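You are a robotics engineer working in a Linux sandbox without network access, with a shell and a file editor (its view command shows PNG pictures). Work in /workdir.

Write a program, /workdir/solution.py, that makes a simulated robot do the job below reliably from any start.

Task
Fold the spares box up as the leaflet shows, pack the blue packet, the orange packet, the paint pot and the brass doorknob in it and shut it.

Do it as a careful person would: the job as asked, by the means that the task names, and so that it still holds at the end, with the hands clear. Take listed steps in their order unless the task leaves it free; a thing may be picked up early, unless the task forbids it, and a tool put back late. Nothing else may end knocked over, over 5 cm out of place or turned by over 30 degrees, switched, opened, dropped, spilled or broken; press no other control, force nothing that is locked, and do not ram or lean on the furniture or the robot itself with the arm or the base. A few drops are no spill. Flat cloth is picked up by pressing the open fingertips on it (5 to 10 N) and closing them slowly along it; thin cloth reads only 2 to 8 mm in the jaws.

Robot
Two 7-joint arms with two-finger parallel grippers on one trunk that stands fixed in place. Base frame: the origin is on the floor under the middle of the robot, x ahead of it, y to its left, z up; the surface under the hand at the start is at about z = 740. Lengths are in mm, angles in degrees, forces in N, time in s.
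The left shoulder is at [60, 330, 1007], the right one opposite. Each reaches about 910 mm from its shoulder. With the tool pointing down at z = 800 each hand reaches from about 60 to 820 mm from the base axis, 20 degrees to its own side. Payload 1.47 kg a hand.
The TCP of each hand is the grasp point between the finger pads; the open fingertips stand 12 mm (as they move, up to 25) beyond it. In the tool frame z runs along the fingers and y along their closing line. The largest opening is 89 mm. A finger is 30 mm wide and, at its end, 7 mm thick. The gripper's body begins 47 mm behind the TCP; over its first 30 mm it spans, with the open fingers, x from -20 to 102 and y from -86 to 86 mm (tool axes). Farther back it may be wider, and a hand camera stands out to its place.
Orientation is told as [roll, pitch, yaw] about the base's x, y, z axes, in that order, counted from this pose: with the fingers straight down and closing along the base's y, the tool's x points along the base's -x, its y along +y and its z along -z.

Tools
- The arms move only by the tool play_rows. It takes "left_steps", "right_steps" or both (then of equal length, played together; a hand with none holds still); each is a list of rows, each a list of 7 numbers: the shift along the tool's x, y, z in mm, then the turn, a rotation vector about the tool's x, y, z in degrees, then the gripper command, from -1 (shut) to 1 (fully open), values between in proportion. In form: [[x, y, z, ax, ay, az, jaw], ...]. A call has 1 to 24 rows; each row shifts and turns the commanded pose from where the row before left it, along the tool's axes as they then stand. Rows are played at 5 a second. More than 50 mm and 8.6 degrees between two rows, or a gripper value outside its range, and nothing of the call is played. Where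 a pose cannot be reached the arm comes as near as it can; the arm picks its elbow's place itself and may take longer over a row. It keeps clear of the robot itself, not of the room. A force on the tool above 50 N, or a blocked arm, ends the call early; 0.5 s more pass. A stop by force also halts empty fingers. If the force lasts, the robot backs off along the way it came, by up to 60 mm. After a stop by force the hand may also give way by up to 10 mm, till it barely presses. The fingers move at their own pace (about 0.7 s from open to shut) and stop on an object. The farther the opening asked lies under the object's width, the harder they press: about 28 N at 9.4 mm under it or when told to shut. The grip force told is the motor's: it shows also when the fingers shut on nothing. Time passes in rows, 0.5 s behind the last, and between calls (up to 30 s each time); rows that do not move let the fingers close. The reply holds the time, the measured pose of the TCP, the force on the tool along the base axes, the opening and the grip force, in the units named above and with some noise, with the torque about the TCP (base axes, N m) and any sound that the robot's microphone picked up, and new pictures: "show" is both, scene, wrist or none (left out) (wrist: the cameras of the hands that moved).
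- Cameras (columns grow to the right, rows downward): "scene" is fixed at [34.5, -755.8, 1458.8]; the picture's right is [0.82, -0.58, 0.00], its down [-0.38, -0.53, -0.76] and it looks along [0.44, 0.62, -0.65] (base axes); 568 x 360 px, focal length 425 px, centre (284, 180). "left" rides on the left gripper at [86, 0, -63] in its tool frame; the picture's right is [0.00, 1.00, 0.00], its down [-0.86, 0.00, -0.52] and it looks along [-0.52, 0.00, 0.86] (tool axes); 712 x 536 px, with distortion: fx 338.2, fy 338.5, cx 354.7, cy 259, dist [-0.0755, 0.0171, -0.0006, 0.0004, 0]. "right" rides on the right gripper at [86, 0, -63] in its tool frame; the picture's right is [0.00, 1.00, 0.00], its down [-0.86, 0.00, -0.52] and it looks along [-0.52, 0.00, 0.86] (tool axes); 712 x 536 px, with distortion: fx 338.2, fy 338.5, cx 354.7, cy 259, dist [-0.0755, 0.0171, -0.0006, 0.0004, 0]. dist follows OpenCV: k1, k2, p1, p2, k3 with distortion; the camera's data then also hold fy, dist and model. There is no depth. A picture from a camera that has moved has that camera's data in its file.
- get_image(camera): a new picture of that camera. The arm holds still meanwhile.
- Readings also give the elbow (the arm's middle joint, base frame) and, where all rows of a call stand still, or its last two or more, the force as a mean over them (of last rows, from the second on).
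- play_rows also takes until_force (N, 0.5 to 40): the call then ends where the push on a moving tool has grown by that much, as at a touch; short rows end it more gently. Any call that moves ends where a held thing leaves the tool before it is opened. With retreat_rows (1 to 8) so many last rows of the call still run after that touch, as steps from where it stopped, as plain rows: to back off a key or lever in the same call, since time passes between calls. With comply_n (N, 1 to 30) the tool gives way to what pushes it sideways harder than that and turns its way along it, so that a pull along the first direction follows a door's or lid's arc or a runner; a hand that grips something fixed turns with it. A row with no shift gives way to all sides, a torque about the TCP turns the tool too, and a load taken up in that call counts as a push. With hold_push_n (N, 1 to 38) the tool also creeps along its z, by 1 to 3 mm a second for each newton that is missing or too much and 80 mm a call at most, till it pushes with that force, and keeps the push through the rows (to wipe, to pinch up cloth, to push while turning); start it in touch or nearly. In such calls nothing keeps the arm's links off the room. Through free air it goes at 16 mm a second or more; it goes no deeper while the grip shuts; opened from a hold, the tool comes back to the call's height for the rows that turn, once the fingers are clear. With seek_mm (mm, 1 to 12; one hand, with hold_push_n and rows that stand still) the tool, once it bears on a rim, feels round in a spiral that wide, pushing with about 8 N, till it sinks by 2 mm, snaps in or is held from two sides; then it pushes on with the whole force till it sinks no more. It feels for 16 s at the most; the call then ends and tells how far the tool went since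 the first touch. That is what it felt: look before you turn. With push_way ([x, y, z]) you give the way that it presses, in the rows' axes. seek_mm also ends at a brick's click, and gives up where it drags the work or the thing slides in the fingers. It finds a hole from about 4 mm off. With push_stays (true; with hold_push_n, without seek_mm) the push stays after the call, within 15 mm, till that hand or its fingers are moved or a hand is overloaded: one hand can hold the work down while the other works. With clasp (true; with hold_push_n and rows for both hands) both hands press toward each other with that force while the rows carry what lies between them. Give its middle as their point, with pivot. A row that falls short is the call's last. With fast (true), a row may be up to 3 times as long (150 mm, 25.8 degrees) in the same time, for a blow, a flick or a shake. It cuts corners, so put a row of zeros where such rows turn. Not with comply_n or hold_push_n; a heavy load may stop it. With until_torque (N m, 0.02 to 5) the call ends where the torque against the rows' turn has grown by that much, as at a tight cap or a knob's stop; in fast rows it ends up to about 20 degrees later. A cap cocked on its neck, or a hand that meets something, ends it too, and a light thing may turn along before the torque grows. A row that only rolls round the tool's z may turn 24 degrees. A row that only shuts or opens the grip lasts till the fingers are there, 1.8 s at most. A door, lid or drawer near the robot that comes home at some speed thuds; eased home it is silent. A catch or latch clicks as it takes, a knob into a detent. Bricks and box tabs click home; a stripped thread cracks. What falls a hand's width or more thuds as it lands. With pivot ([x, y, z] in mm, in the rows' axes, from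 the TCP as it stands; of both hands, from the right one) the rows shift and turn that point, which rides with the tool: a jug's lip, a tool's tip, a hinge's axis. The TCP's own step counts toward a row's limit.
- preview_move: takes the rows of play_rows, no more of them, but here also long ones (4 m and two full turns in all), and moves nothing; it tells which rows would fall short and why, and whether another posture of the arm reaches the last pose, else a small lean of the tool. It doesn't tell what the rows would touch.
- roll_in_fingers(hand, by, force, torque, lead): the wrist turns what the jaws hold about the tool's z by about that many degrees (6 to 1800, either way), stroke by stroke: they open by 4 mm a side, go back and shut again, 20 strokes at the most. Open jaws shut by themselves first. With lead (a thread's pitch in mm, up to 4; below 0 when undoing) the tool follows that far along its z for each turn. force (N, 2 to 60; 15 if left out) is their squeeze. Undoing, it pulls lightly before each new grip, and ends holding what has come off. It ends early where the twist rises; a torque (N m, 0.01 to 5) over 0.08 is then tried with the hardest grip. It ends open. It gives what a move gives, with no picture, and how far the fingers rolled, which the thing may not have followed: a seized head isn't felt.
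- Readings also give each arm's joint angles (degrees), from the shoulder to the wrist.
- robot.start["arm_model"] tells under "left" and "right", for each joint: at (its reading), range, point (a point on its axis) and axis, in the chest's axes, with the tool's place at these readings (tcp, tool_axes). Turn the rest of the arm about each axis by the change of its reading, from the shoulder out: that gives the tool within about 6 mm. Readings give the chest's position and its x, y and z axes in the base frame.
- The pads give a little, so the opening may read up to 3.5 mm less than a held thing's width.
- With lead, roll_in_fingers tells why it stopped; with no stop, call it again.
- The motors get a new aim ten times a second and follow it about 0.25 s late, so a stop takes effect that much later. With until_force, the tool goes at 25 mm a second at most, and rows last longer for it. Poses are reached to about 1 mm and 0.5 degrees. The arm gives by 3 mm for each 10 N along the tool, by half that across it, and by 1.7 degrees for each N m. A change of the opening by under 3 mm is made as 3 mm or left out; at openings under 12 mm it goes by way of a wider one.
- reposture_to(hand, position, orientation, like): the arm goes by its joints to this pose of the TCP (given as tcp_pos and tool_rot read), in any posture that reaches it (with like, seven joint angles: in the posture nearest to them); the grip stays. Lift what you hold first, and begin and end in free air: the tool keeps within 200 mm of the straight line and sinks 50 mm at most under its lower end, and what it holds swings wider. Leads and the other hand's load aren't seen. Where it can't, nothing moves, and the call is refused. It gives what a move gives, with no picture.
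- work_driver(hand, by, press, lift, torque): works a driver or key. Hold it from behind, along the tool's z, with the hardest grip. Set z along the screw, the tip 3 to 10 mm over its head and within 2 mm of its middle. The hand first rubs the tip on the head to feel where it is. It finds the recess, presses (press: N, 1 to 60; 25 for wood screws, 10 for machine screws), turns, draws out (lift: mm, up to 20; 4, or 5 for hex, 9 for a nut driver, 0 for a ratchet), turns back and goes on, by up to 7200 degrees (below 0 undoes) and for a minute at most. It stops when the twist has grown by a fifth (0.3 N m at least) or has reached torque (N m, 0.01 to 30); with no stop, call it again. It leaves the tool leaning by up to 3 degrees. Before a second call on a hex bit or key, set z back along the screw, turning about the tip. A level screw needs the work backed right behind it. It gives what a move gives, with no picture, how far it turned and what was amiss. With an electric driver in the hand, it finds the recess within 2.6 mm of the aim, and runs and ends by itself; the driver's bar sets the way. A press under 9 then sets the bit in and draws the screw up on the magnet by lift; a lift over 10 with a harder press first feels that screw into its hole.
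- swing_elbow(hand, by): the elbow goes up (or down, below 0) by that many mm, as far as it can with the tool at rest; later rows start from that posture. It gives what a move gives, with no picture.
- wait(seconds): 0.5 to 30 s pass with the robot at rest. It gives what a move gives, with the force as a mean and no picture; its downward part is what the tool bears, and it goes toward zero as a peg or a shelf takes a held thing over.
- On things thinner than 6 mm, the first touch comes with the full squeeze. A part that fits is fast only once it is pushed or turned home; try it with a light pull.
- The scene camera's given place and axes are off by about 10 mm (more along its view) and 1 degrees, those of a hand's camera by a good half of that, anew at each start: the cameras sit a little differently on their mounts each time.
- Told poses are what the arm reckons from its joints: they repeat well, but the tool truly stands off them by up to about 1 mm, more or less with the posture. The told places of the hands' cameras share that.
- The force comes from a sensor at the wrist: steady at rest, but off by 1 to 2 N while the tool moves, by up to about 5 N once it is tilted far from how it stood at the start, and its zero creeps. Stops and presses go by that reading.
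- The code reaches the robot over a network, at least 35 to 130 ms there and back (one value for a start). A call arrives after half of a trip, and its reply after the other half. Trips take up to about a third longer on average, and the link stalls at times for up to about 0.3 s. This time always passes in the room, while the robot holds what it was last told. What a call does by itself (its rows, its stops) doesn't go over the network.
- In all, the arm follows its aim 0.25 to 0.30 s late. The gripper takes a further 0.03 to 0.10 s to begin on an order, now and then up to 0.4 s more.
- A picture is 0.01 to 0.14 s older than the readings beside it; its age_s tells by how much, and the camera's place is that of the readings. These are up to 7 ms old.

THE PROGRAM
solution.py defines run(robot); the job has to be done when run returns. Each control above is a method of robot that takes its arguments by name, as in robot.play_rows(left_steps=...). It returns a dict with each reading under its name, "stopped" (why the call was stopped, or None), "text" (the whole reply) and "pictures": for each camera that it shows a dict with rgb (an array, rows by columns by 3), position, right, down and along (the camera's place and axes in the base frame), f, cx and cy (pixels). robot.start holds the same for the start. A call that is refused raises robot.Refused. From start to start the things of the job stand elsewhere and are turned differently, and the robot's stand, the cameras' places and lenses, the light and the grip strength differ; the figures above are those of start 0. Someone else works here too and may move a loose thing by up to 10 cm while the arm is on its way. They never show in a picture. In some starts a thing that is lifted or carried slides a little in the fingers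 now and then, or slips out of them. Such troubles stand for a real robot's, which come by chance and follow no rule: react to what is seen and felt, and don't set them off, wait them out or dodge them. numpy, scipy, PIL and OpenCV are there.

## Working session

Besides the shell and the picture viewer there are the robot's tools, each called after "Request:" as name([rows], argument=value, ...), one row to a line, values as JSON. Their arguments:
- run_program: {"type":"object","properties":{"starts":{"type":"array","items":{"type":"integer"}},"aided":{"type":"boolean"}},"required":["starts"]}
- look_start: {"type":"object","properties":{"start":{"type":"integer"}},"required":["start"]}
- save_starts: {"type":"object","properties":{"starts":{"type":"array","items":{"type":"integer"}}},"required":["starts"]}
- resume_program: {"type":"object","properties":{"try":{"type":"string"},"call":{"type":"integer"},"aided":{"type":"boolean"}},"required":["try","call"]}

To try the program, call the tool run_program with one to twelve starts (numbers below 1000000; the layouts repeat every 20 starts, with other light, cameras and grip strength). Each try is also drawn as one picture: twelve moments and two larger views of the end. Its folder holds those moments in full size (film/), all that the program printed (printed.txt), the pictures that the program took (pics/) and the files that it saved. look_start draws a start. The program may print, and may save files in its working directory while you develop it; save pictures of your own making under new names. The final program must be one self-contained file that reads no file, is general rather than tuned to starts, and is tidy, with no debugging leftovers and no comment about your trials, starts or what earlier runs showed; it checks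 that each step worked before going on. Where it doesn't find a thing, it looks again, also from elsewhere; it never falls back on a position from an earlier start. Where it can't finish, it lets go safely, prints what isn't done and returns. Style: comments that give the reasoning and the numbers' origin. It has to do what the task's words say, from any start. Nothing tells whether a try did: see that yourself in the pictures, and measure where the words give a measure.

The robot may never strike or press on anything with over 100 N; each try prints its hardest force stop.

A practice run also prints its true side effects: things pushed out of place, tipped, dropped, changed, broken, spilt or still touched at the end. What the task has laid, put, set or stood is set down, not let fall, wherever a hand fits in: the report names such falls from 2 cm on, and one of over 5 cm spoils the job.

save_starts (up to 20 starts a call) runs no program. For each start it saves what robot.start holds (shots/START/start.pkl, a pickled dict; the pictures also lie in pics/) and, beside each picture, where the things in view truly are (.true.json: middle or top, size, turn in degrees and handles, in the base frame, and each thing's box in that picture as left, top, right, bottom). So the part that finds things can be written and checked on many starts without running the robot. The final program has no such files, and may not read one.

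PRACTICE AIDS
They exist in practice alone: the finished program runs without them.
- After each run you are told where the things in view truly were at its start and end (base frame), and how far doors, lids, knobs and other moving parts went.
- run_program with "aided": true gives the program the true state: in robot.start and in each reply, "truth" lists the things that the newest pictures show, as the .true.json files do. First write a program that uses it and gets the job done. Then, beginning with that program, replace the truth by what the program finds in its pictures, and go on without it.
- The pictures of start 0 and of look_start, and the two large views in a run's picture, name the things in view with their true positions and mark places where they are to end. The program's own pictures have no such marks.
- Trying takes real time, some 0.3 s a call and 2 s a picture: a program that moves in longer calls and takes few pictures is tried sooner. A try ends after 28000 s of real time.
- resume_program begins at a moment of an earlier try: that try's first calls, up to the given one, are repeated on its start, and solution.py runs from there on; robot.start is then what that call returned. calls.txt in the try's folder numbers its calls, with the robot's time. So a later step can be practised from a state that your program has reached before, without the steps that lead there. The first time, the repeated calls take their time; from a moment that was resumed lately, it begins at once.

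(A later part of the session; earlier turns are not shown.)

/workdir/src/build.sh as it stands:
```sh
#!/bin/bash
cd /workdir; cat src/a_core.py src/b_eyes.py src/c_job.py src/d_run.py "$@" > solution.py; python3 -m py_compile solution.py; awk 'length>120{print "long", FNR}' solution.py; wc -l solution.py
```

Request:
run_program(starts=[20124,20510,0,1,3,17])

```text
start 20124: the program ran to its end; ended at 271 s after 149 calls; force stops 0; side effects: none; picture: runs/085_start20124/film.png
truly, at the start (base frame, mm): spares box middle [361.0, 74.0, 741.0], turned 3.0 degrees; blue packet middle [402.0, -390.0, 751.0], turned 38.0 degrees; spares box inside top [361.0, 76.0, 743.0], turned 3.0 degrees; orange packet middle [581.0, -309.0, 752.0], turned 142.0 degrees; paint pot middle [476.0, -292.0, 758.0], turned -107.0 degrees; brass doorknob middle [450.0, -218.0, 755.0], turned 112.0 degrees; spares box right side middle [472.0, 79.0, 741.0], turned to 0.0 degrees (shut 90.0, open 0.0); spares box right front ear middle [477.0, -38.0, 741.0], turned to -0.0 degrees (shut 90.0, open 0.0); spares box front wall middle [366.0, -42.0, 741.0], turned to -0.0 degrees (shut 90.0, open 0.0); spares box right back ear middle [466.0, 194.0, 741.0], turned to 0.0 degrees (shut 90.0, open 0.0); spares box wall top middle [368.0, -69.0, 741.0], turned to -0.0 degrees (shut 90.0, open 0.0); spares box back wall middle [356.0, 190.0, 741.0], turned to -0.0 degrees (shut 90.0, open 0.0); spares box inner wall middle [369.0, -96.0, 741.0], turned to 0.0 degrees (shut 90.0, open 0.0); spares box left side middle [251.0, 69.0, 741.0], turned to 0.0 degrees (shut 90.0, open 0.0); spares box left front ear middle [256.0, -48.0, 741.0], turned to -0.0 degrees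 (shut 90.0, open 0.0); spares box left back ear middle [246.0, 184.0, 741.0], turned to 0.0 degrees (shut 90.0, open 0.0)
truly, at the end (base frame, mm): spares box middle [390.0, -63.0, 742.0], turned 0.0 degrees; blue packet middle [402.0, -390.0, 751.0], turned 38.0 degrees; spares box inside top [390.0, -61.0, 743.0], turned 0.0 degrees; orange packet middle [548.0, -369.0, 752.0], turned -180.0 degrees; paint pot middle [487.0, -459.0, 758.0], turned -107.0 degrees; brass doorknob middle [308.0, -429.0, 755.0], turned 112.0 degrees; spares box inner wall middle [390.0, -233.0, 742.0], turned to 0.0 degrees (shut 90.0, open 0.0); spares box lid flap middle [388.0, 270.0, 741.0], turned to 0.0 degrees (shut 90.0, open 0.0); spares box wall top middle [390.0, -206.0, 741.0], turned to 0.0 degrees (shut 90.0, open 0.0); spares box front wall middle [390.0, -178.0, 742.0], turned to -0.0 degrees (shut 90.0, open 0.0); spares box lid middle [389.0, 164.0, 741.0], turned to 0.0 degrees (shut 90.0, open 0.0); spares box right front ear middle [500.0, -180.0, 742.0], turned to 0.0 degrees (shut 90.0, open 0.0); spares box right lid wing middle [490.0, 167.0, 742.0], turned to 0.0 degrees (shut 90.0, open 0.0); spares box left lid wing middle [288.0, 166.0, 742.0], turned to 0.0 degrees (shut 90.0, open 0.0); spares box left front ear middle [279.0, -180.0, 742.0], turned to 0.0 degrees (shut 90.0, open 0.0); spares box right side middle [500.0, -62.0, 742.0], turned to -0.0 degrees (shut 90.0, open 0.0)
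truly, parts that move: spares box right side turns from 90 (shut) to 0 (open) degrees: 0 at the start, 0 to 0 on the way, -0 at the end; spares box right front ear turns from 90 (shut) to 0 (open) degrees: -0 at the start, -0 to -0 on the way, 0 at the end; spares box front wall turns from 90 (shut) to 0 (open) degrees: -0 at the start, -0 to -0 on the way, -0 at the end; spares box right back ear turns from 90 (shut) to 0 (open) degrees: 0 at the start, 0 to 0 on the way, 0 at the end; spares box wall top turns from 90 (shut) to 0 (open) degrees: -0 at the start, -0 to -0 on the way, 0 at the end; spares box back wall turns from 90 (shut) to 0 (open) degrees: -0 at the start, -0 to -0 on the way, -0 at the end; spares box inner wall turns from 90 (shut) to 0 (open) degrees: 0 at the start, 0 to 0 on the way, 0 at the end; spares box left side turns from 90 (shut) to 0 (open) degrees: 0 at the start, 0 to 0 on the way, -0 at the end
shove [361.1  73.5] 2.4 -> [380.4 -58.7] (80, 2)
    {'left': 0.1, 'right': 0.5} (379.5, 159.7, [-0.4, 0.1, 0.2]) (380.4, 158.7, [-0.3, 0.2, -0.1])
shove [364.  -56.5] 0.0 -> [390.  -56.5] (0, 0, 12)
    {'left': 3.0, 'right': 3.3} (301.8, 163.8, [-0.3, 0.0, 0.6]) (289.6, 163.4, [0.0, 0.1, 0.3])
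box [390.1 -58.1 740. ] -0.1 goal [390.  -58.7 740. ] edge 238.0
shove [389.9 -58.2] -0.1 -> [330.  -58.2] (0, 0, 0)
    {'left': -0.1, 'right': 0.3} (424.0, 150.4, [-0.3, 0.5, -0.1]) (435.9, 146.2, [-0.1, 0.1, -0.1])
shove [330.3 -60.3] -0.3 -> [390.  -60.3] (0, 0, 12)
    {'left': 2.9, 'right': 3.3} (300.9, 163.4, [-0.4, -0.3, 1.3]) (289.1, 163.8, [0.2, 0.0, 0.1])
box [390.1 -63.3 740. ] 0.0

start 20510: the program ran to its end; ended at 320 s after 175 calls; force stops 0; side effects: none; picture: runs/085_start20510/film.png
truly, at the start (base frame, mm): spares box middle [329.0, 220.0, 741.0], turned 2.0 degrees; blue packet middle [401.0, -95.0, 751.0], turned 9.0 degrees; spares box inside top [328.0, 222.0, 743.0], turned 2.0 degrees; orange packet middle [458.0, -276.0, 752.0], turned 106.0 degrees; paint pot middle [296.0, -163.0, 758.0], turned -15.0 degrees; brass doorknob middle [275.0, -232.0, 755.0], turned 76.0 degrees; spares box right front ear middle [442.0, 106.0, 741.0], turned to -0.0 degrees (shut 90.0, open 0.0); spares box right side middle [439.0, 223.0, 741.0], turned to 0.0 degrees (shut 90.0, open 0.0); spares box front wall middle [332.0, 104.0, 741.0], turned to -0.0 degrees (shut 90.0, open 0.0); spares box wall top middle [332.0, 77.0, 741.0], turned to -0.0 degrees (shut 90.0, open 0.0); spares box inner wall middle [333.0, 50.0, 741.0], turned to 0.0 degrees (shut 90.0, open 0.0); spares box right back ear middle [436.0, 338.0, 741.0], turned to 0.0 degrees (shut 90.0, open 0.0); spares box back wall middle [325.0, 336.0, 741.0], turned to -0.0 degrees (shut 90.0, open 0.0); spares box left front ear middle [221.0, 100.0, 741.0], turned to -0.0 degrees (shut 90.0, open 0.0); spares box left side middle [218.0, 217.0, 741.0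], turned to 0.0 degrees (shut 90.0, open 0.0); spares box left back ear middle [215.0, 332.0, 741.0], turned to 0.0 degrees (shut 90.0, open 0.0)
truly, at the end (base frame, mm): spares box middle [375.0, -72.0, 742.0], turned 0.0 degrees; blue packet middle [508.0, -468.0, 751.0], turned 0.0 degrees; spares box inside top [375.0, -71.0, 743.0], turned 0.0 degrees; orange packet middle [465.0, -378.0, 752.0], turned 180.0 degrees; paint pot middle [374.0, -453.0, 758.0], turned -15.0 degrees; brass doorknob middle [301.0, -377.0, 755.0], turned 60.0 degrees; spares box inner wall middle [375.0, -242.0, 742.0], turned to 0.0 degrees (shut 90.0, open 0.0); spares box lid flap middle [374.0, 260.0, 742.0], turned to 0.0 degrees (shut 90.0, open 0.0); spares box wall top middle [375.0, -216.0, 741.0], turned to 0.0 degrees (shut 90.0, open 0.0); spares box right front ear middle [486.0, -189.0, 742.0], turned to 0.0 degrees (shut 90.0, open 0.0); spares box front wall middle [375.0, -188.0, 742.0], turned to -0.0 degrees (shut 90.0, open 0.0); spares box right lid wing middle [475.0, 157.0, 742.0], turned to 0.0 degrees (shut 90.0, open 0.0); spares box lid middle [374.0, 154.0, 741.0], turned to 0.0 degrees (shut 90.0, open 0.0); spares box left front ear middle [265.0, -190.0, 742.0], turned to 0.0 degrees (shut 90.0, open 0.0); spares box left lid wing middle [273.0, 157.0, 742.0], turned to 0.0 degrees (shut 90.0, open 0.0); spares box right side middle [485.0, -72.0, 742.0], turned to -0.0 degrees (shut 90.0, open 0.0)
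truly, parts that move: spares box right front ear turns from 90 (shut) to 0 (open) degrees: -0 at the start, -0 to -0 on the way, 0 at the end; spares box right side turns from 90 (shut) to 0 (open) degrees: 0 at the start, 0 to 0 on the way, -0 at the end; spares box front wall turns from 90 (shut) to 0 (open) degrees: -0 at the start, -0 to -0 on the way, -0 at the end; spares box wall top turns from 90 (shut) to 0 (open) degrees: -0 at the start, -0 to -0 on the way, 0 at the end; spares box inner wall turns from 90 (shut) to 0 (open) degrees: 0 at the start, 0 to 0 on the way, 0 at the end; spares box right back ear turns from 90 (shut) to 0 (open) degrees: 0 at the start, 0 to 0 on the way, 0 at the end; spares box back wall turns from 90 (shut) to 0 (open) degrees: -0 at the start, -0 to -0 on the way, -0 at the end; spares box left front ear turns from 90 (shut) to 0 (open) degrees: -0 at the start, -0 to -0 on the way, 0 at the end
making room for the blank: the grip is empty
shove [328.2 220.2] 1.6 -> [375.  -67.5] (80, 2)
    {'left': 0.1, 'right': 0.5} (375.1, 160.6, [0.4, -0.7, 0.0]) (375.6, 160.2, [0.1, 0.3, -0.1])
shove [353.9 -66.4] -0.7 -> [375.  -66.4] (0, 0, 12)
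    {'left': 3.1, 'right': 3.0} (286.2, 166.1, [0.1, -1.3, -0.1]) (273.5, 166.9, [1.5, 0.3, -0.3])
box [374.7 -67.8 740. ] -0.0 goal [375.  -67.5 740. ] edge 190.0
shove [373.8 -67.7] 0.0 -> [315.  -67.7] (0, 0, 0)
    {'left': -0.1, 'right': 0.1} (409.2, 153.0, [0.6, -0.2, -0.6]) (420.8, 149.5, [0.1, 0.0, -0.3])
shove [315.  -70.1] -0.0 -> [375.  -70.1] (0, 0, 12)
    {'left': 2.8, 'right': 3.0} (285.5, 165.9, [0.3, -1.1, -0.1]) (274.3, 167.0, [1.5, 0.5, -0.6])
box [374.8 -72.7 740. ] 0.2

start 0: the program ran to its end; ended at 324 s after 167 calls; force stops 0; side effects: none; picture: runs/085_start0/film.png
truly, at the start (base frame, mm): spares box middle [424.0, -71.0, 741.0], turned 11.0 degrees; blue packet middle [622.0, -232.0, 751.0], turned 94.0 degrees; spares box inside top [424.0, -70.0, 743.0], turned 11.0 degrees; orange packet middle [368.0, -450.0, 752.0], turned 44.0 degrees; paint pot middle [613.0, -321.0, 758.0], turned -11.0 degrees; brass doorknob middle [423.0, -282.0, 755.0], turned -98.0 degrees; spares box right back ear middle [510.0, 63.0, 741.0], turned to 0.0 degrees (shut 90.0, open 0.0); spares box right side middle [532.0, -49.0, 741.0], turned to 0.0 degrees (shut 90.0, open 0.0); spares box back wall middle [401.0, 42.0, 741.0], turned to -0.0 degrees (shut 90.0, open 0.0); spares box right lid wing middle [478.0, 174.0, 741.0], turned to 0.0 degrees (shut 90.0, open 0.0); spares box leaflet middle [735.0, 200.0, 873.0], turned -88.0 degrees; spares box lid middle [379.0, 151.0, 741.0], turned to 0.0 degrees (shut 90.0, open 0.0); spares box right front ear middle [555.0, -165.0, 741.0], turned to -0.0 degrees (shut 90.0, open 0.0); spares box front wall middle [447.0, -185.0, 741.0], turned to -0.0 degrees (shut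 90.0, open 0.0); spares box left back ear middle [293.0, 20.0, 741.0], turned to 0.0 degrees (shut 90.0, open 0.0); spares box left side middle [315.0, -93.0, 741.0], turned to 0.0 degrees (shut 90.0, open 0.0)
truly, at the end (base frame, mm): spares box middle [400.0, -56.0, 742.0], turned 0.0 degrees; blue packet middle [616.0, -468.0, 751.0], turned 0.0 degrees; spares box inside top [400.0, -54.0, 743.0], turned 0.0 degrees; orange packet middle [368.0, -450.0, 752.0], turned 44.0 degrees; paint pot middle [613.0, -361.0, 758.0], turned -11.0 degrees; brass doorknob middle [491.0, -391.0, 755.0], turned -60.0 degrees; spares box inner wall middle [400.0, -226.0, 742.0], turned to 0.0 degrees (shut 90.0, open 0.0); spares box lid flap middle [399.0, 277.0, 742.0], turned to 0.0 degrees (shut 90.0, open 0.0); spares box wall top middle [400.0, -199.0, 742.0], turned to -0.0 degrees (shut 90.0, open 0.0); spares box front wall middle [400.0, -171.0, 742.0], turned to -0.0 degrees (shut 90.0, open 0.0); spares box lid middle [399.0, 171.0, 741.0], turned to 0.0 degrees (shut 90.0, open 0.0); spares box right lid wing middle [500.0, 174.0, 742.0], turned to 0.0 degrees (shut 90.0, open 0.0); spares box right front ear middle [510.0, -173.0, 742.0], turned to 0.0 degrees (shut 90.0, open 0.0); spares box left lid wing middle [298.0, 174.0, 742.0], turned to 0.0 degrees (shut 90.0, open 0.0); spares box left front ear middle [289.0, -173.0, 742.0], turned to 0.0 degrees (shut 90.0, open 0.0); spares box back wall middle [399.0, 60.0, 741.0], turned to 0.0 degrees (shut 90.0, open 0.0)
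truly, parts that move: spares box right back ear turns from 90 (shut) to 0 (open) degrees: 0 at the start, 0 to 0 on the way, 0 at the end; spares box right side turns from 90 (shut) to 0 (open) degrees: 0 at the start, 0 to 0 on the way, 0 at the end; spares box back wall turns from 90 (shut) to 0 (open) degrees: -0 at the start, -0 to -0 on the way, 0 at the end; spares box right lid wing turns from 90 (shut) to 0 (open) degrees: 0 at the start, 0 to 0 on the way, 0 at the end; spares box lid turns from 90 (shut) to 0 (open) degrees: 0 at the start, 0 to 0 on the way, 0 at the end; spares box right front ear turns from 90 (shut) to 0 (open) degrees: -0 at the start, -0 to -0 on the way, 0 at the end; spares box front wall turns from 90 (shut) to 0 (open) degrees: -0 at the start, -0 to -0 on the way, -0 at the end; spares box left back ear turns from 90 (shut) to 0 (open) degrees: 0 at the start, 0 to 0 on the way, 0 at the end
making room for the blank: stopped in row 6 (right hand): the held thing left the tool; the commanded pose is now the measured one
shove [424.4 -71.5] 11.5 -> [405.8 -51.7] (80, 2)
    {'left': -0.0, 'right': 0.1} (405.2, 154.8, [-0.2, 0.6, 0.1]) (405.5, 153.6, [-0.5, 0.2, 0.2])
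shove [414.1 -52.9] 1.9 -> [400.  -52.9] (0, 0, 0)
    {'left': -0.3, 'right': -0.1} (494.4, 135.9, [-0.1, 0.5, -0.1]) (506.3, 131.4, [-0.1, 0.1, 0.0])
box [401.5 -53.7 740. ] 0.3 goal [400.  -51.7 740. ] edge 290.0
shove [401.6 -53.2] 0.2 -> [375.  -53.2] (0, 0, 0)
    {'left': 0.0, 'right': -0.3} (469.4, 141.2, [-0.1, 0.6, 0.2]) (480.0, 136.8, [-0.2, 0.0, -0.2])
shove [374.9 -55. ] 0.0 -> [400. -55.] (0, 0, 12)
    {'left': 3.0, 'right': 2.8} (311.0, 162.1, [0.1, 0.7, -0.2]) (299.2, 161.5, [0.0, 0.2, 0.3])
box [398.7 -56.1 740. ] 0.4

start 1: the program ran to its end; ended at 275 s after 154 calls; force stops 0; side effects: none; picture: runs/085_start1/film.png
truly, at the start (base frame, mm): spares box middle [384.0, -38.0, 741.0], turned 16.0 degrees; blue packet middle [607.0, -370.0, 751.0], turned 95.0 degrees; spares box inside top [384.0, -37.0, 743.0], turned 16.0 degrees; orange packet middle [577.0, -211.0, 752.0], turned 144.0 degrees; paint pot middle [505.0, -300.0, 758.0], turned 154.0 degrees; brass doorknob middle [416.0, -390.0, 755.0], turned 128.0 degrees; spares box right side middle [490.0, -7.0, 741.0], turned to 0.0 degrees (shut 90.0, open 0.0); spares box right front ear middle [523.0, -120.0, 741.0], turned to -0.0 degrees (shut 90.0, open 0.0); spares box right back ear middle [458.0, 103.0, 741.0], turned to 0.0 degrees (shut 90.0, open 0.0); spares box front wall middle [417.0, -149.0, 741.0], turned to -0.0 degrees (shut 90.0, open 0.0); spares box back wall middle [352.0, 73.0, 741.0], turned to -0.0 degrees (shut 90.0, open 0.0); spares box wall top middle [424.0, -176.0, 741.0], turned to -0.0 degrees (shut 90.0, open 0.0); spares box inner wall middle [432.0, -202.0, 741.0], turned to 0.0 degrees (shut 90.0, open 0.0); spares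 box left side middle [278.0, -69.0, 741.0], turned to 0.0 degrees (shut 90.0, open 0.0); spares box left front ear middle [311.0, -182.0, 741.0], turned to -0.0 degrees (shut 90.0, open 0.0); spares box left back ear middle [246.0, 41.0, 741.0], turned to 0.0 degrees (shut 90.0, open 0.0)
truly, at the end (base frame, mm): spares box middle [389.0, -67.0, 742.0], turned 0.0 degrees; blue packet middle [607.0, -370.0, 751.0], turned 95.0 degrees; spares box inside top [389.0, -65.0, 743.0], turned 0.0 degrees; orange packet middle [565.0, -517.0, 752.0], turned 180.0 degrees; paint pot middle [518.0, -428.0, 758.0], turned -157.0 degrees; brass doorknob middle [416.0, -390.0, 755.0], turned 128.0 degrees; spares box lid flap middle [389.0, 265.0, 742.0], turned to 0.0 degrees (shut 90.0, open 0.0); spares box inner wall middle [390.0, -237.0, 742.0], turned to 0.0 degrees (shut 90.0, open 0.0); spares box wall top middle [390.0, -210.0, 741.0], turned to 0.0 degrees (shut 90.0, open 0.0); spares box front wall middle [390.0, -183.0, 742.0], turned to -0.0 degrees (shut 90.0, open 0.0); spares box right front ear middle [500.0, -184.0, 742.0], turned to 0.0 degrees (shut 90.0, open 0.0); spares box lid middle [389.0, 159.0, 741.0], turned to 0.0 degrees (shut 90.0, open 0.0); spares box right lid wing middle [490.0, 163.0, 742.0], turned to 0.0 degrees (shut 90.0, open 0.0); spares box leaflet middle [680.0, 309.0, 873.0], turned -87.0 degrees; spares box left front ear middle [279.0, -185.0, 742.0], turned to 0.0 degrees (shut 90.0, open 0.0); spares box left lid wing middle [288.0, 162.0, 742.0], turned to 0.0 degrees (shut 90.0, open 0.0)
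truly, parts that move: spares box right side turns from 90 (shut) to 0 (open) degrees: 0 at the start, 0 to 0 on the way, -0 at the end; spares box right front ear turns from 90 (shut) to 0 (open) degrees: -0 at the start, -0 to -0 on the way, 0 at the end; spares box right back ear turns from 90 (shut) to 0 (open) degrees: 0 at the start, 0 to 0 on the way, 0 at the end; spares box front wall turns from 90 (shut) to 0 (open) degrees: -0 at the start, -0 to -0 on the way, -0 at the end; spares box back wall turns from 90 (shut) to 0 (open) degrees: -0 at the start, -0 to -0 on the way, -0 at the end; spares box wall top turns from 90 (shut) to 0 (open) degrees: -0 at the start, -0 to -0 on the way, 0 at the end; spares box inner wall turns from 90 (shut) to 0 (open) degrees: 0 at the start, 0 to 0 on the way, 0 at the end; spares box left side turns from 90 (shut) to 0 (open) degrees: 0 at the start, 0 to 0 on the way, -0 at the end
making room for the blank: the grip is empty
shove [384.1 -38.8] 16.2 -> [366.  -58.7] (80, 2)
    {'left': -0.0, 'right': 0.1} (366.3, 162.5, [-0.5, -0.1, 0.4]) (365.6, 161.9, [-0.2, -0.1, -0.1])
shove [365.  -58.9] 2.3 -> [390.  -58.9] (0, 0, 12)
    {'left': 3.0, 'right': 3.1} (301.7, 163.4, [0.2, 0.0, 0.2]) (288.7, 163.5, [-0.1, -0.1, -0.6])
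box [388.4 -62.4 740. ] -0.1 goal [390.  -58.7 740. ] edge 238.0
shove [386.8 -61.7] 0.0 -> [330.  -61.7] (0, 0, 0)
    {'left': 0.0, 'right': 0.0} (423.8, 150.4, [0.0, -0.3, -0.2]) (435.8, 146.5, [0.0, 0.0, 0.0])
shove [330.2 -64.4] -0.1 -> [390.  -64.4] (0, 0, 12)
    {'left': 3.0, 'right': 3.2} (300.6, 163.5, [-0.2, -0.1, -0.7]) (289.7, 163.9, [0.1, -0.1, -0.3])
box [388.9 -67.3 740. ] 0.1

start 3: the program ran to its end; ended at 255 s after 140 calls; force stops 0; side effects: none; picture: runs/085_start3/film.png
truly, at the start (base frame, mm): spares box middle [484.0, -136.0, 741.0], turned 27.0 degrees; blue packet middle [485.0, -519.0, 751.0], turned -165.0 degrees; spares box inside top [483.0, -135.0, 743.0], turned 27.0 degrees; orange packet middle [407.0, -416.0, 752.0], turned 46.0 degrees; paint pot middle [573.0, -592.0, 758.0], turned 27.0 degrees; brass doorknob middle [521.0, -420.0, 755.0], turned 72.0 degrees; spares box back wall middle [431.0, -33.0, 741.0], turned to -0.0 degrees (shut 90.0, open 0.0); spares box right back ear middle [530.0, 16.0, 741.0], turned to 0.0 degrees (shut 90.0, open 0.0); spares box lid middle [381.0, 65.0, 741.0], turned to -0.0 degrees (shut 90.0, open 0.0); spares box right side middle [582.0, -86.0, 741.0], turned to 0.0 degrees (shut 90.0, open 0.0); spares box left back ear middle [333.0, -84.0, 741.0], turned to 0.0 degrees (shut 90.0, open 0.0); spares box right lid wing middle [469.0, 114.0, 741.0], turned to 0.0 degrees (shut 90.0, open 0.0); spares box left side middle [385.0, -187.0, 741.0], turned to 0.0 degrees (shut 90.0, open 0.0); spares box left lid wing middle [290.0, 22.0, 741.0], turned to 0.0 degrees (shut 90.0, open 0.0); spares box left front ear middle [439.0, -291.0, 741.0],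 turned to -0.0 degrees (shut 90.0, open 0.0); spares box front wall middle [536.0, -240.0, 741.0], turned to -0.0 degrees (shut 90.0, open 0.0)
truly, at the end (base frame, mm): spares box middle [448.0, -5.0, 742.0], turned 0.0 degrees; blue packet middle [485.0, -519.0, 751.0], turned -165.0 degrees; spares box inside top [448.0, -4.0, 743.0], turned 0.0 degrees; orange packet middle [409.0, -595.0, 752.0], turned 0.0 degrees; paint pot middle [573.0, -592.0, 758.0], turned 27.0 degrees; brass doorknob middle [575.0, -460.0, 755.0], turned 72.0 degrees; spares box lid middle [448.0, 221.0, 741.0], turned to 0.0 degrees (shut 90.0, open 0.0); spares box inner wall middle [448.0, -175.0, 742.0], turned to 0.0 degrees (shut 90.0, open 0.0); spares box lid flap middle [448.0, 327.0, 742.0], turned to 0.0 degrees (shut 90.0, open 0.0); spares box left lid wing middle [347.0, 224.0, 742.0], turned to 0.0 degrees (shut 90.0, open 0.0); spares box wall top middle [448.0, -149.0, 742.0], turned to -0.0 degrees (shut 90.0, open 0.0); spares box right lid wing middle [548.0, 224.0, 742.0], turned to 0.0 degrees (shut 90.0, open 0.0); spares box front wall middle [448.0, -121.0, 742.0], turned to -0.0 degrees (shut 90.0, open 0.0); spares box back wall middle [448.0, 110.0, 741.0], turned to 0.0 degrees (shut 90.0, open 0.0); spares box left front ear middle [338.0, -123.0, 742.0], turned to 0.0 degrees (shut 90.0, open 0.0); spares box left back ear middle [338.0, 110.0, 742.0], turned to 0.0 degrees (shut 90.0, open 0.0)
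truly, parts that move: spares box back wall turns from 90 (shut) to 0 (open) degrees: -0 at the start, -0 to -0 on the way, 0 at the end; spares box right back ear turns from 90 (shut) to 0 (open) degrees: 0 at the start, 0 to 0 on the way, 0 at the end; spares box lid turns from 90 (shut) to 0 (open) degrees: -0 at the start, -0 to -0 on the way, 0 at the end; spares box right side turns from 90 (shut) to 0 (open) degrees: 0 at the start, 0 to 0 on the way, 0 at the end; spares box left back ear turns from 90 (shut) to 0 (open) degrees: 0 at the start, 0 to 0 on the way, 0 at the end; spares box right lid wing turns from 90 (shut) to 0 (open) degrees: 0 at the start, 0 to 0 on the way, 0 at the end; spares box left side turns from 90 (shut) to 0 (open) degrees: 0 at the start, 0 to 0 on the way, -0 at the end; spares box left lid wing turns from 90 (shut) to 0 (open) degrees: 0 at the start, 0 to 0 on the way, 0 at the end
shove [ 483.1 -136. ] 26.8 -> [448.    1.2] (80, 2)
    {'left': -0.1, 'right': -0.4} (448.0, 145.2, [-0.3, -0.1, -0.2]) (447.0, 143.3, [0.2, -0.5, 0.5])
shove [460.3  -1.9] -0.3 -> [448.   -1.9] (0, 0, 0)
    {'left': -0.2, 'right': -0.2} (541.6, 125.7, [-0.6, -0.5, 0.0]) (553.2, 117.7, [0.5, -0.6, 0.3])
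box [448.4  -2.7 740. ] -0.3 goal [448.    1.2 740. ] edge 338.0
shove [447.8  -2.8] -0.3 -> [423.   -2.8] (0, 0, 0)
    {'left': -0.2, 'right': -0.6} (516.7, 131.7, [-0.3, -0.2, -0.3]) (528.7, 123.1, [0.2, -0.3, 0.3])
shove [423.2  -4.5] -0.2 -> [448.   -4.5] (0, 0, 12)
    {'left': 2.9, 'right': 2.9} (359.1, 153.6, [-0.5, 0.1, 0.1]) (347.6, 148.8, [0.4, -0.2, 0.5])
box [447.4  -5.7 740. ] -0.1

start 17: the program ran to its end; ended at 270 s after 148 calls; force stops 0; side effects: none; picture: runs/085_start17/film.png
truly, at the start (base frame, mm): spares box middle [375.0, 12.0, 741.0], turned 15.0 degrees; blue packet middle [580.0, -334.0, 751.0], turned 44.0 degrees; spares box inside top [375.0, 14.0, 743.0], turned 15.0 degrees; orange packet middle [617.0, -209.0, 752.0], turned -159.0 degrees; paint pot middle [370.0, -455.0, 758.0], turned -144.0 degrees; brass doorknob middle [425.0, -243.0, 755.0], turned 66.0 degrees; spares box right side middle [482.0, 40.0, 741.0], turned to 0.0 degrees (shut 90.0, open 0.0); spares box right back ear middle [453.0, 151.0, 741.0], turned to 0.0 degrees (shut 90.0, open 0.0); spares box back wall middle [346.0, 124.0, 741.0], turned to -0.0 degrees (shut 90.0, open 0.0); spares box right front ear middle [512.0, -74.0, 741.0], turned to -0.0 degrees (shut 90.0, open 0.0); spares box front wall middle [404.0, -100.0, 741.0], turned to -0.0 degrees (shut 90.0, open 0.0); spares box wall top middle [411.0, -127.0, 741.0], turned to -0.0 degrees (shut 90.0, open 0.0); spares box left side middle [268.0, -16.0, 741.0], turned to 0.0 degrees (shut 90.0, open 0.0); spares box right lid wing middle [415.0, 259.0, 741.0], turned to 0.0 degrees (shut 90.0, open 0.0); spares box inner wall middle [418.0, -153.0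, 741.0], turned to 0.0 degrees (shut 90.0, open 0.0); spares box left back ear middle [239.0, 96.0, 741.0], turned to 0.0 degrees (shut 90.0, open 0.0)
truly, at the end (base frame, mm): spares box middle [390.0, -63.0, 742.0], turned 0.0 degrees; blue packet middle [518.0, -368.0, 751.0], turned 0.0 degrees; spares box inside top [390.0, -61.0, 743.0], turned 0.0 degrees; orange packet middle [562.0, -458.0, 752.0], turned -180.0 degrees; paint pot middle [370.0, -455.0, 758.0], turned -144.0 degrees; brass doorknob middle [309.0, -368.0, 755.0], turned 67.0 degrees; spares box lid flap middle [388.0, 269.0, 741.0], turned to -0.0 degrees (shut 90.0, open 0.0); spares box inner wall middle [391.0, -233.0, 742.0], turned to 0.0 degrees (shut 90.0, open 0.0); spares box wall top middle [391.0, -206.0, 741.0], turned to 0.0 degrees (shut 90.0, open 0.0); spares box front wall middle [391.0, -179.0, 742.0], turned to -0.0 degrees (shut 90.0, open 0.0); spares box lid middle [389.0, 163.0, 741.0], turned to 0.0 degrees (shut 90.0, open 0.0); spares box right front ear middle [501.0, -180.0, 742.0], turned to 0.0 degrees (shut 90.0, open 0.0); spares box right lid wing middle [489.0, 167.0, 742.0], turned to 0.0 degrees (shut 90.0, open 0.0); spares box left lid wing middle [288.0, 166.0, 742.0], turned to 0.0 degrees (shut 90.0, open 0.0); spares box left front ear middle [280.0, -181.0, 742.0], turned to 0.0 degrees (shut 90.0, open 0.0); spares box leaflet middle [718.0, 247.0, 873.0], turned -90.0 degrees
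truly, parts that move: spares box right side turns from 90 (shut) to 0 (open) degrees: 0 at the start, 0 to 0 on the way, -0 at the end; spares box right back ear turns from 90 (shut) to 0 (open) degrees: 0 at the start, 0 to 0 on the way, 0 at the end; spares box back wall turns from 90 (shut) to 0 (open) degrees: -0 at the start, -0 to -0 on the way, -0 at the end; spares box right front ear turns from 90 (shut) to 0 (open) degrees: -0 at the start, -0 to -0 on the way, 0 at the end; spares box front wall turns from 90 (shut) to 0 (open) degrees: -0 at the start, -0 to -0 on the way, -0 at the end; spares box wall top turns from 90 (shut) to 0 (open) degrees: -0 at the start, -0 to -0 on the way, 0 at the end; spares box left side turns from 90 (shut) to 0 (open) degrees: 0 at the start, 0 to 0 on the way, -0 at the end; spares box right lid wing turns from 90 (shut) to 0 (open) degrees: 0 at the start, 0 to 0 on the way, 0 at the end
shove [375.4  12.1] 14.4 -> [368.4 -58.7] (80, 2)
    {'left': 0.4, 'right': -0.1} (368.1, 161.9, [-0.1, -0.1, -0.1]) (368.0, 161.4, [0.3, -0.3, 0.5])
shove [354.2 -56.9] 0.0 -> [390.  -56.9] (0, 0, 12)
    {'left': 3.4, 'right': 2.9} (301.2, 163.7, [-0.3, 0.0, 0.2]) (289.5, 163.6, [0.2, 0.0, 0.3])
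box [389.5 -58.4 740. ] 0.2 goal [390.  -58.7 740. ] edge 238.0
shove [389.8 -58.5] 0.2 -> [330.  -58.5] (0, 0, 0)
    {'left': 0.5, 'right': -0.2} (423.1, 150.6, [0.2, 0.2, 0.0]) (435.8, 145.6, [0.3, 0.0, 0.5])
shove [330.4 -61.6] -0.1 -> [390.  -61.6] (0, 0, 12)
    {'left': 3.5, 'right': 3.0} (301.0, 163.4, [-0.1, -0.2, 0.3]) (289.9, 163.9, [0.1, -0.1, 0.2])
box [389.9 -63.2 740. ] 0.3
```

```bash
cd /workdir && ls runs | tail -3 && src/build.sh && cp solution.py dev/solution_v5.py && diff dev/solution_v4.py solution.py; tail -16 solution.py; python3 -m pyflakes solution.py 2>&1 | head; cat dev/ends.py
```

```text
085_start20124
085_start20510
085_start3
1377 solution.py
1059c1059
<     def shove(self, frames, width, slack, **edges):
---
>     def shove(self, frames, width, slack, lean=0, **edges):
1062,1072c1062,1084
<         For each hand: a point on an edge, the heading of that edge's outward normal, and the tool's yaw."""
<         def at(frame, gap, z):
<             return {hand: frame.aim((*(p + (HALF_FINGER + gap) * unit(heading)), z), down(yaw), width)
<                     for hand, (p, heading, yaw) in edges.items()}
< 
<         self.arms.travel(60, **at(frames[0], 9, 10))
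<         self.arms.move(4, **at(frames[0], 9, 0.7))
<         path = [at(frame, slack, 0.7) for frame in frames[:1] + frames + frames[-1:] * 2] + [at(frames[-1], 8, 0.7)]
<         self.arms.move(**{hand: [p[hand] for p in path] for hand in HANDS})
<         self.arms.move(**at(frames[-1], 8, 60))
<         self.eyes.box = frames[-1]
---
>         For each hand: a point on an edge, the heading of that edge's outward normal, and the tool's yaw.  The
>         wrists lean over the blank by `lean`."""
>         def at(hand, frame, gap, z):
>             p, heading, yaw = edges[hand]
>             return frame.aim((*(p + (HALF_FINGER + gap) * unit(heading)), table[hand] + z),
>                              turn((*unit(heading - 90), 0), lean) @ down(yaw), width)
> 
>         def go(*path, step=40):
>             arms.move(step, **{hand: [at(hand, *point) for point in path] for hand in HANDS})
> 
>         # Fingertips that drag on the table judder hard, and the arms are off by up to 1 mm.  So each hand feels for
>         # the card's top first, and then stays 1.1 mm over the table.
>         arms, table, (first, *_, last) = self.arms, dict.fromkeys(HANDS, 0), frames
>         arms.travel(60, **{hand: at(hand, first, -45, 10) for hand in HANDS})
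>         for hand in HANDS:
>             if not arms.move(1, until_force=2.5, **{hand: at(hand, first, -45, -1)}):
>                 raise Trouble('the fingers do not feel the blank')
>             table[hand] = arms.tip(hand)[2] - TABLE - CARD
>         go((first, -45, 12), (first, 9, 12))
>         go((first, 9, 1.1), step=4)
>         go(*[(frame, slack, 1.1) for frame in (first, *frames, last, last)], (last, 8, 1.1))
>         go((last, 8, 60))
>         self.eyes.box = last
1091a1104
>             # Upright at the near edges, the hands bend the elbows to their stops; 12 degrees of lean give 55 mm.
1093c1106
<             self.shove(frames, 0, 0, left=((72 * side, 334), heading, heading),
---
>             self.shove(frames, 0, 0, 12 if side < 0 else 0, left=((72 * side, 334), heading, heading),


def run(robot):
    job = Job(robot)
    steps = list(job.steps())
    for k, (_, action) in enumerate(steps):
        try:
            action()
        except Exception as reason:
            # Whatever has ended the job, the hands must not stay on the box.
            print(f'Stopped while {job.doing}: {reason}')
            print('Not done: ' + '; '.join(name for name, _ in steps[k:]))
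            with suppress(robot.Refused):
                job.arms.let_go()
            return
    print('The box is folded, packed and shut.')
python3.13: No module named pyflakes
# for each run: the program's last look into the open box, and its last look at the shut one
import sys,glob,cv2; sys.path.insert(0,'/workdir/dev'); import ds
ims=[];L=[]
for r in sys.argv[1:]:
    F=sorted(f for f in glob.glob(f'{r}/pics/*_left.*') if not f.endswith('json'))
    ims+=[cv2.imread(F[-3])[20:300,330:610,::-1],cv2.resize(cv2.imread(F[-1])[:320,20:400,::-1],(280,280))]; L+=[r.split('start')[-1]]*2
ds.sheet(ims,L,min(8,len(ims)),.55)
```

Request:
run_program(starts=[30000,30121,30242,30363,30487,30512,30634,30756,30877,30998])

```text
start 30000: the program ran to its end; ended at 818 s after 414 calls; force stops 0; side effects: none; picture: runs/086_start30000/film.png
truly, at the start (base frame, mm): spares box middle [424.0, -71.0, 741.0], turned 11.0 degrees; blue packet middle [622.0, -232.0, 751.0], turned 94.0 degrees; spares box inside top [424.0, -69.0, 743.0], turned 11.0 degrees; orange packet middle [368.0, -450.0, 752.0], turned 44.0 degrees; paint pot middle [613.0, -321.0, 758.0], turned -11.0 degrees; brass doorknob middle [423.0, -282.0, 755.0], turned -98.0 degrees; spares box right back ear middle [510.0, 64.0, 741.0], turned to 0.0 degrees (shut 90.0, open 0.0); spares box right side middle [532.0, -49.0, 741.0], turned to 0.0 degrees (shut 90.0, open 0.0); spares box back wall middle [401.0, 42.0, 741.0], turned to -0.0 degrees (shut 90.0, open 0.0); spares box right lid wing middle [478.0, 174.0, 741.0], turned to 0.0 degrees (shut 90.0, open 0.0); spares box lid middle [379.0, 151.0, 741.0], turned to 0.0 degrees (shut 90.0, open 0.0); spares box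 right front ear middle [555.0, -164.0, 741.0], turned to -0.0 degrees (shut 90.0, open 0.0); spares box left back ear middle [293.0, 20.0, 741.0], turned to 0.0 degrees (shut 90.0, open 0.0); spares box front wall middle [447.0, -185.0, 741.0], turned to -0.0 degrees (shut 90.0, open 0.0); spares box left side middle [315.0, -93.0, 741.0], turned to 0.0 degrees (shut 90.0, open 0.0); spares box leaflet middle [735.0, 200.0, 873.0], turned -88.0 degrees
truly, at the end (base frame, mm): spares box middle [403.0, -50.0, 741.0], turned 0.0 degrees; spares box inside top [403.0, -48.0, 743.0], turned 0.0 degrees; spares box right lid wing middle [482.0, -46.0, 771.0], turned to 98.2 degrees (shut 90.0, open 0.0); spares box right side middle [490.0, -50.0, 766.0], turned to 90.0 degrees (shut 90.0, open 0.0); spares box lid middle [403.0, -43.0, 790.0], turned to 92.6 degrees (shut 90.0, open 0.0); spares box wall top middle [404.0, -139.0, 790.0], turned to 89.7 degrees (shut 90.0, open 0.0); spares box right front ear middle [461.0, -138.0, 766.0], turned to 89.6 degrees (shut 90.0, open 0.0); spares box right back ear middle [462.0, 39.0, 765.0], turned to 89.4 degrees (shut 90.0, open 0.0); spares box lid flap middle [403.0, -130.0, 770.0], turned to 87.0 degrees (shut 90.0, open 0.0); spares box inner wall middle [404.0, -135.0, 766.0], turned to 89.5 degrees (shut 90.0, open 0.0); spares box front wall middle [404.0, -142.0, 766.0], turned to 89.4 degrees (shut 90.0, open 0.0); spares box back wall middle [403.0, 43.0, 766.0], turned to 87.4 degrees (shut 90.0, open 0.0); spares box left lid wing middle [324.0, -47.0, 771.0], turned to 97.4 degrees (shut 90.0, open 0.0); spares box left side middle [317.0, -51.0, 766.0], turned to 90.8 degrees (shut 90.0, open 0.0);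 spares box leaflet middle [735.0, 200.0, 873.0], turned -88.0 degrees
truly, parts that move: spares box right back ear turns from 90 (shut) to 0 (open) degrees: 0 at the start, -68.6 to 158 on the way, 89.4 at the end; spares box right side turns from 90 (shut) to 0 (open) degrees: 0 at the start, 0 to 157.9 on the way, 90 at the end; spares box back wall turns from 90 (shut) to 0 (open) degrees: -0 at the start, -0.1 to 90.5 on the way, 87.4 at the end; spares box right lid wing turns from 90 (shut) to 0 (open) degrees: 0 at the start, 0 to 169.4 on the way, 98.2 at the end; spares box lid turns from 90 (shut) to 0 (open) degrees: 0 at the start, 0 to 92.6 on the way, 92.6 at the end; spares box right front ear turns from 90 (shut) to 0 (open) degrees: -0 at the start, -68.7 to 157.9 on the way, 89.6 at the end; spares box left back ear turns from 90 (shut) to 0 (open) degrees: 0 at the start, -74 to 156.7 on the way, 89.5 at the end; spares box front wall turns from 90 (shut) to 0 (open) degrees: -0 at the start, -0 to 90.6 on the way, 89.4 at the end
The box is folded, packed and shut.

start 30121: the program ran to its end; ended at 755 s after 395 calls; force stops 0; side effects: none; picture: runs/086_start30121/film.png
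truly, at the start (base frame, mm): spares box middle [384.0, -38.0, 741.0], turned 16.0 degrees; blue packet middle [607.0, -370.0, 751.0], turned 95.0 degrees; spares box inside top [384.0, -37.0, 743.0], turned 16.0 degrees; orange packet middle [577.0, -211.0, 752.0], turned 144.0 degrees; paint pot middle [505.0, -300.0, 758.0], turned 154.0 degrees; brass doorknob middle [416.0, -390.0, 755.0], turned 128.0 degrees; spares box right side middle [490.0, -7.0, 741.0], turned to 0.0 degrees (shut 90.0, open 0.0); spares box right front ear middle [523.0, -120.0, 741.0], turned to -0.0 degrees (shut 90.0, open 0.0); spares box front wall middle [417.0, -149.0, 741.0], turned to -0.0 degrees (shut 90.0, open 0.0); spares box wall top middle [424.0, -176.0, 741.0], turned to -0.0 degrees (shut 90.0, open 0.0); spares box inner wall middle [432.0, -202.0, 741.0], turned to 0.0 degrees (shut 90.0, open 0.0); spares box right back ear middle [458.0, 103.0, 741.0], turned to 0.0 degrees (shut 90.0, open 0.0); spares box back wall middle [352.0, 73.0, 741.0], turned to -0.0 degrees (shut 90.0, open 0.0); spares box left side middle [278.0, -69.0, 741.0], turned to 0.0 degrees (shut 90.0, open 0.0); spares box left front ear middle [311.0, -182.0, 741.0], turned to -0.0 degrees (shut 90.0, open 0.0); spares box left back ear middle [246.0, 41.0, 741.0], turned to 0.0 degrees (shut 90.0, open 0.0)
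truly, at the end (base frame, mm): spares box middle [391.0, -67.0, 741.0], turned 0.0 degrees; spares box inside top [391.0, -65.0, 743.0], turned 0.0 degrees; spares box right lid wing middle [471.0, -63.0, 771.0], turned to 97.9 degrees (shut 90.0, open 0.0); spares box right side middle [478.0, -67.0, 766.0], turned to 90.3 degrees (shut 90.0, open 0.0); spares box lid middle [392.0, -60.0, 789.0], turned to 92.7 degrees (shut 90.0, open 0.0); spares box wall top middle [391.0, -155.0, 789.0], turned to 91.6 degrees (shut 90.0, open 0.0); spares box right front ear middle [448.0, -156.0, 765.0], turned to 89.6 degrees (shut 90.0, open 0.0); spares box right back ear middle [451.0, 21.0, 765.0], turned to 89.4 degrees (shut 90.0, open 0.0); spares box lid flap middle [391.0, -147.0, 770.0], turned to 86.9 degrees (shut 90.0, open 0.0); spares box inner wall middle [391.0, -152.0, 766.0], turned to 87.5 degrees (shut 90.0, open 0.0); spares box front wall middle [391.0, -159.0, 766.0], turned to 89.4 degrees (shut 90.0, open 0.0); spares box back wall middle [392.0, 26.0, 766.0], turned to 87.4 degrees (shut 90.0, open 0.0); spares box left lid wing middle [311.0, -63.0, 771.0], turned to 95.5 degrees (shut 90.0, open 0.0); spares box left side middle [305.0, -67.0, 766.0], turned to 91.2 degrees (shut 90.0, open 0.0); spares box leaflet middle [680.0, 309.0, 873.0], turned -87.0 degrees
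truly, parts that move: spares box right side turns from 90 (shut) to 0 (open) degrees: 0 at the start, 0 to 157.9 on the way, 90.3 at the end; spares box right front ear turns from 90 (shut) to 0 (open) degrees: -0 at the start, -68.8 to 155.9 on the way, 89.6 at the end; spares box front wall turns from 90 (shut) to 0 (open) degrees: -0 at the start, -0 to 90.6 on the way, 89.4 at the end; spares box wall top turns from 90 (shut) to 0 (open) degrees: -0 at the start, -0 to 98.7 on the way, 91.6 at the end; spares box inner wall turns from 90 (shut) to 0 (open) degrees: 0 at the start, 0 to 109 on the way, 87.5 at the end; spares box right back ear turns from 90 (shut) to 0 (open) degrees: 0 at the start, -68.8 to 157.4 on the way, 89.4 at the end; spares box back wall turns from 90 (shut) to 0 (open) degrees: -0 at the start, -0.1 to 90.5 on the way, 87.4 at the end; spares box left side turns from 90 (shut) to 0 (open) degrees: 0 at the start, 0 to 158.9 on the way, 91.2 at the end
The box is folded, packed and shut.

start 30242: the program ran to its end; ended at 802 s after 415 calls; force stops 0; side effects: none; picture: runs/086_start30242/film.png
truly, at the start (base frame, mm): spares box middle [411.0, 221.0, 741.0], turned 12.0 degrees; blue packet middle [433.0, -122.0, 751.0], turned -156.0 degrees; spares box inside top [411.0, 223.0, 743.0], turned 12.0 degrees; orange packet middle [338.0, -240.0, 752.0], turned 81.0 degrees; paint pot middle [261.0, -43.0, 758.0], turned 67.0 degrees; brass doorknob middle [339.0, -99.0, 755.0], turned -16.0 degrees; spares box right side middle [520.0, 244.0, 741.0], turned to 0.0 degrees (shut 90.0, open 0.0); spares box back wall middle [388.0, 334.0, 741.0], turned to -0.0 degrees (shut 90.0, open 0.0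); spares box front wall middle [435.0, 108.0, 741.0], turned to -0.0 degrees (shut 90.0, open 0.0); spares box right back ear middle [496.0, 356.0, 741.0], turned to 0.0 degrees (shut 90.0, open 0.0); spares box right front ear middle [543.0, 129.0, 741.0], turned to -0.0 degrees (shut 90.0, open 0.0); spares box wall top middle [440.0, 81.0, 741.0], turned to -0.0 degrees (shut 90.0, open 0.0); spares box left side middle [303.0, 198.0, 741.0], turned to 0.0 degrees (shut 90.0, open 0.0); spares box leaflet middle [670.0, 383.0, 873.0], turned -86.0 degrees; spares box inner wall middle [446.0, 54.0, 741.0], turned to 0.0 degrees (shut 90.0, open 0.0); spares box left back ear middle [280.0, 311.0, 741.0], turned to 0.0 degrees (shut 90.0, open 0.0)
truly, at the end (base frame, mm): spares box middle [372.0, -65.0, 741.0], turned 1.0 degrees; spares box inside top [372.0, -63.0, 743.0], turned 1.0 degrees; spares box right lid wing middle [452.0, -60.0, 771.0], turned to 98.6 degrees (shut 90.0, open 0.0); spares box right side middle [459.0, -64.0, 766.0], turned to 90.3 degrees (shut 90.0, open 0.0); spares box lid middle [372.0, -58.0, 789.0], turned to 92.7 degrees (shut 90.0, open 0.0); spares box wall top middle [374.0, -154.0, 789.0], turned to 93.8 degrees (shut 90.0, open 0.0); spares box right front ear middle [431.0, -152.0, 765.0], turned to 89.6 degrees (shut 90.0, open 0.0); spares box right back ear middle [430.0, 24.0, 765.0], turned to 89.4 degrees (shut 90.0, open 0.0); spares box lid flap middle [374.0, -145.0, 770.0], turned to 86.9 degrees (shut 90.0, open 0.0); spares box inner wall middle [374.0, -150.0, 765.0], turned to 85.4 degrees (shut 90.0, open 0.0); spares box front wall middle [374.0, -157.0, 766.0], turned to 89.4 degrees (shut 90.0,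 open 0.0); spares box back wall middle [371.0, 28.0, 766.0], turned to 87.4 degrees (shut 90.0, open 0.0); spares box left lid wing middle [293.0, -63.0, 771.0], turned to 96.7 degrees (shut 90.0, open 0.0); spares box left side middle [286.0, -67.0, 766.0], turned to 90.2 degrees (shut 90.0, open 0.0)
truly, parts that move: spares box right side turns from 90 (shut) to 0 (open) degrees: 0 at the start, 0 to 158.3 on the way, 90.3 at the end; spares box back wall turns from 90 (shut) to 0 (open) degrees: -0 at the start, -0.1 to 90.5 on the way, 87.4 at the end; spares box front wall turns from 90 (shut) to 0 (open) degrees: -0 at the start, -0 to 90.7 on the way, 89.4 at the end; spares box right back ear turns from 90 (shut) to 0 (open) degrees: 0 at the start, -70 to 157.1 on the way, 89.4 at the end; spares box right front ear turns from 90 (shut) to 0 (open) degrees: -0 at the start, -70.1 to 157.3 on the way, 89.6 at the end; spares box wall top turns from 90 (shut) to 0 (open) degrees: -0 at the start, -0 to 98.7 on the way, 93.8 at the end; spares box left side turns from 90 (shut) to 0 (open) degrees: 0 at the start, 0 to 158.7 on the way, 90.2 at the end; spares box inner wall turns from 90 (shut) to 0 (open) degrees: 0 at the start, 0 to 109.6 on the way, 85.4 at the end
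packing: the grip is empty
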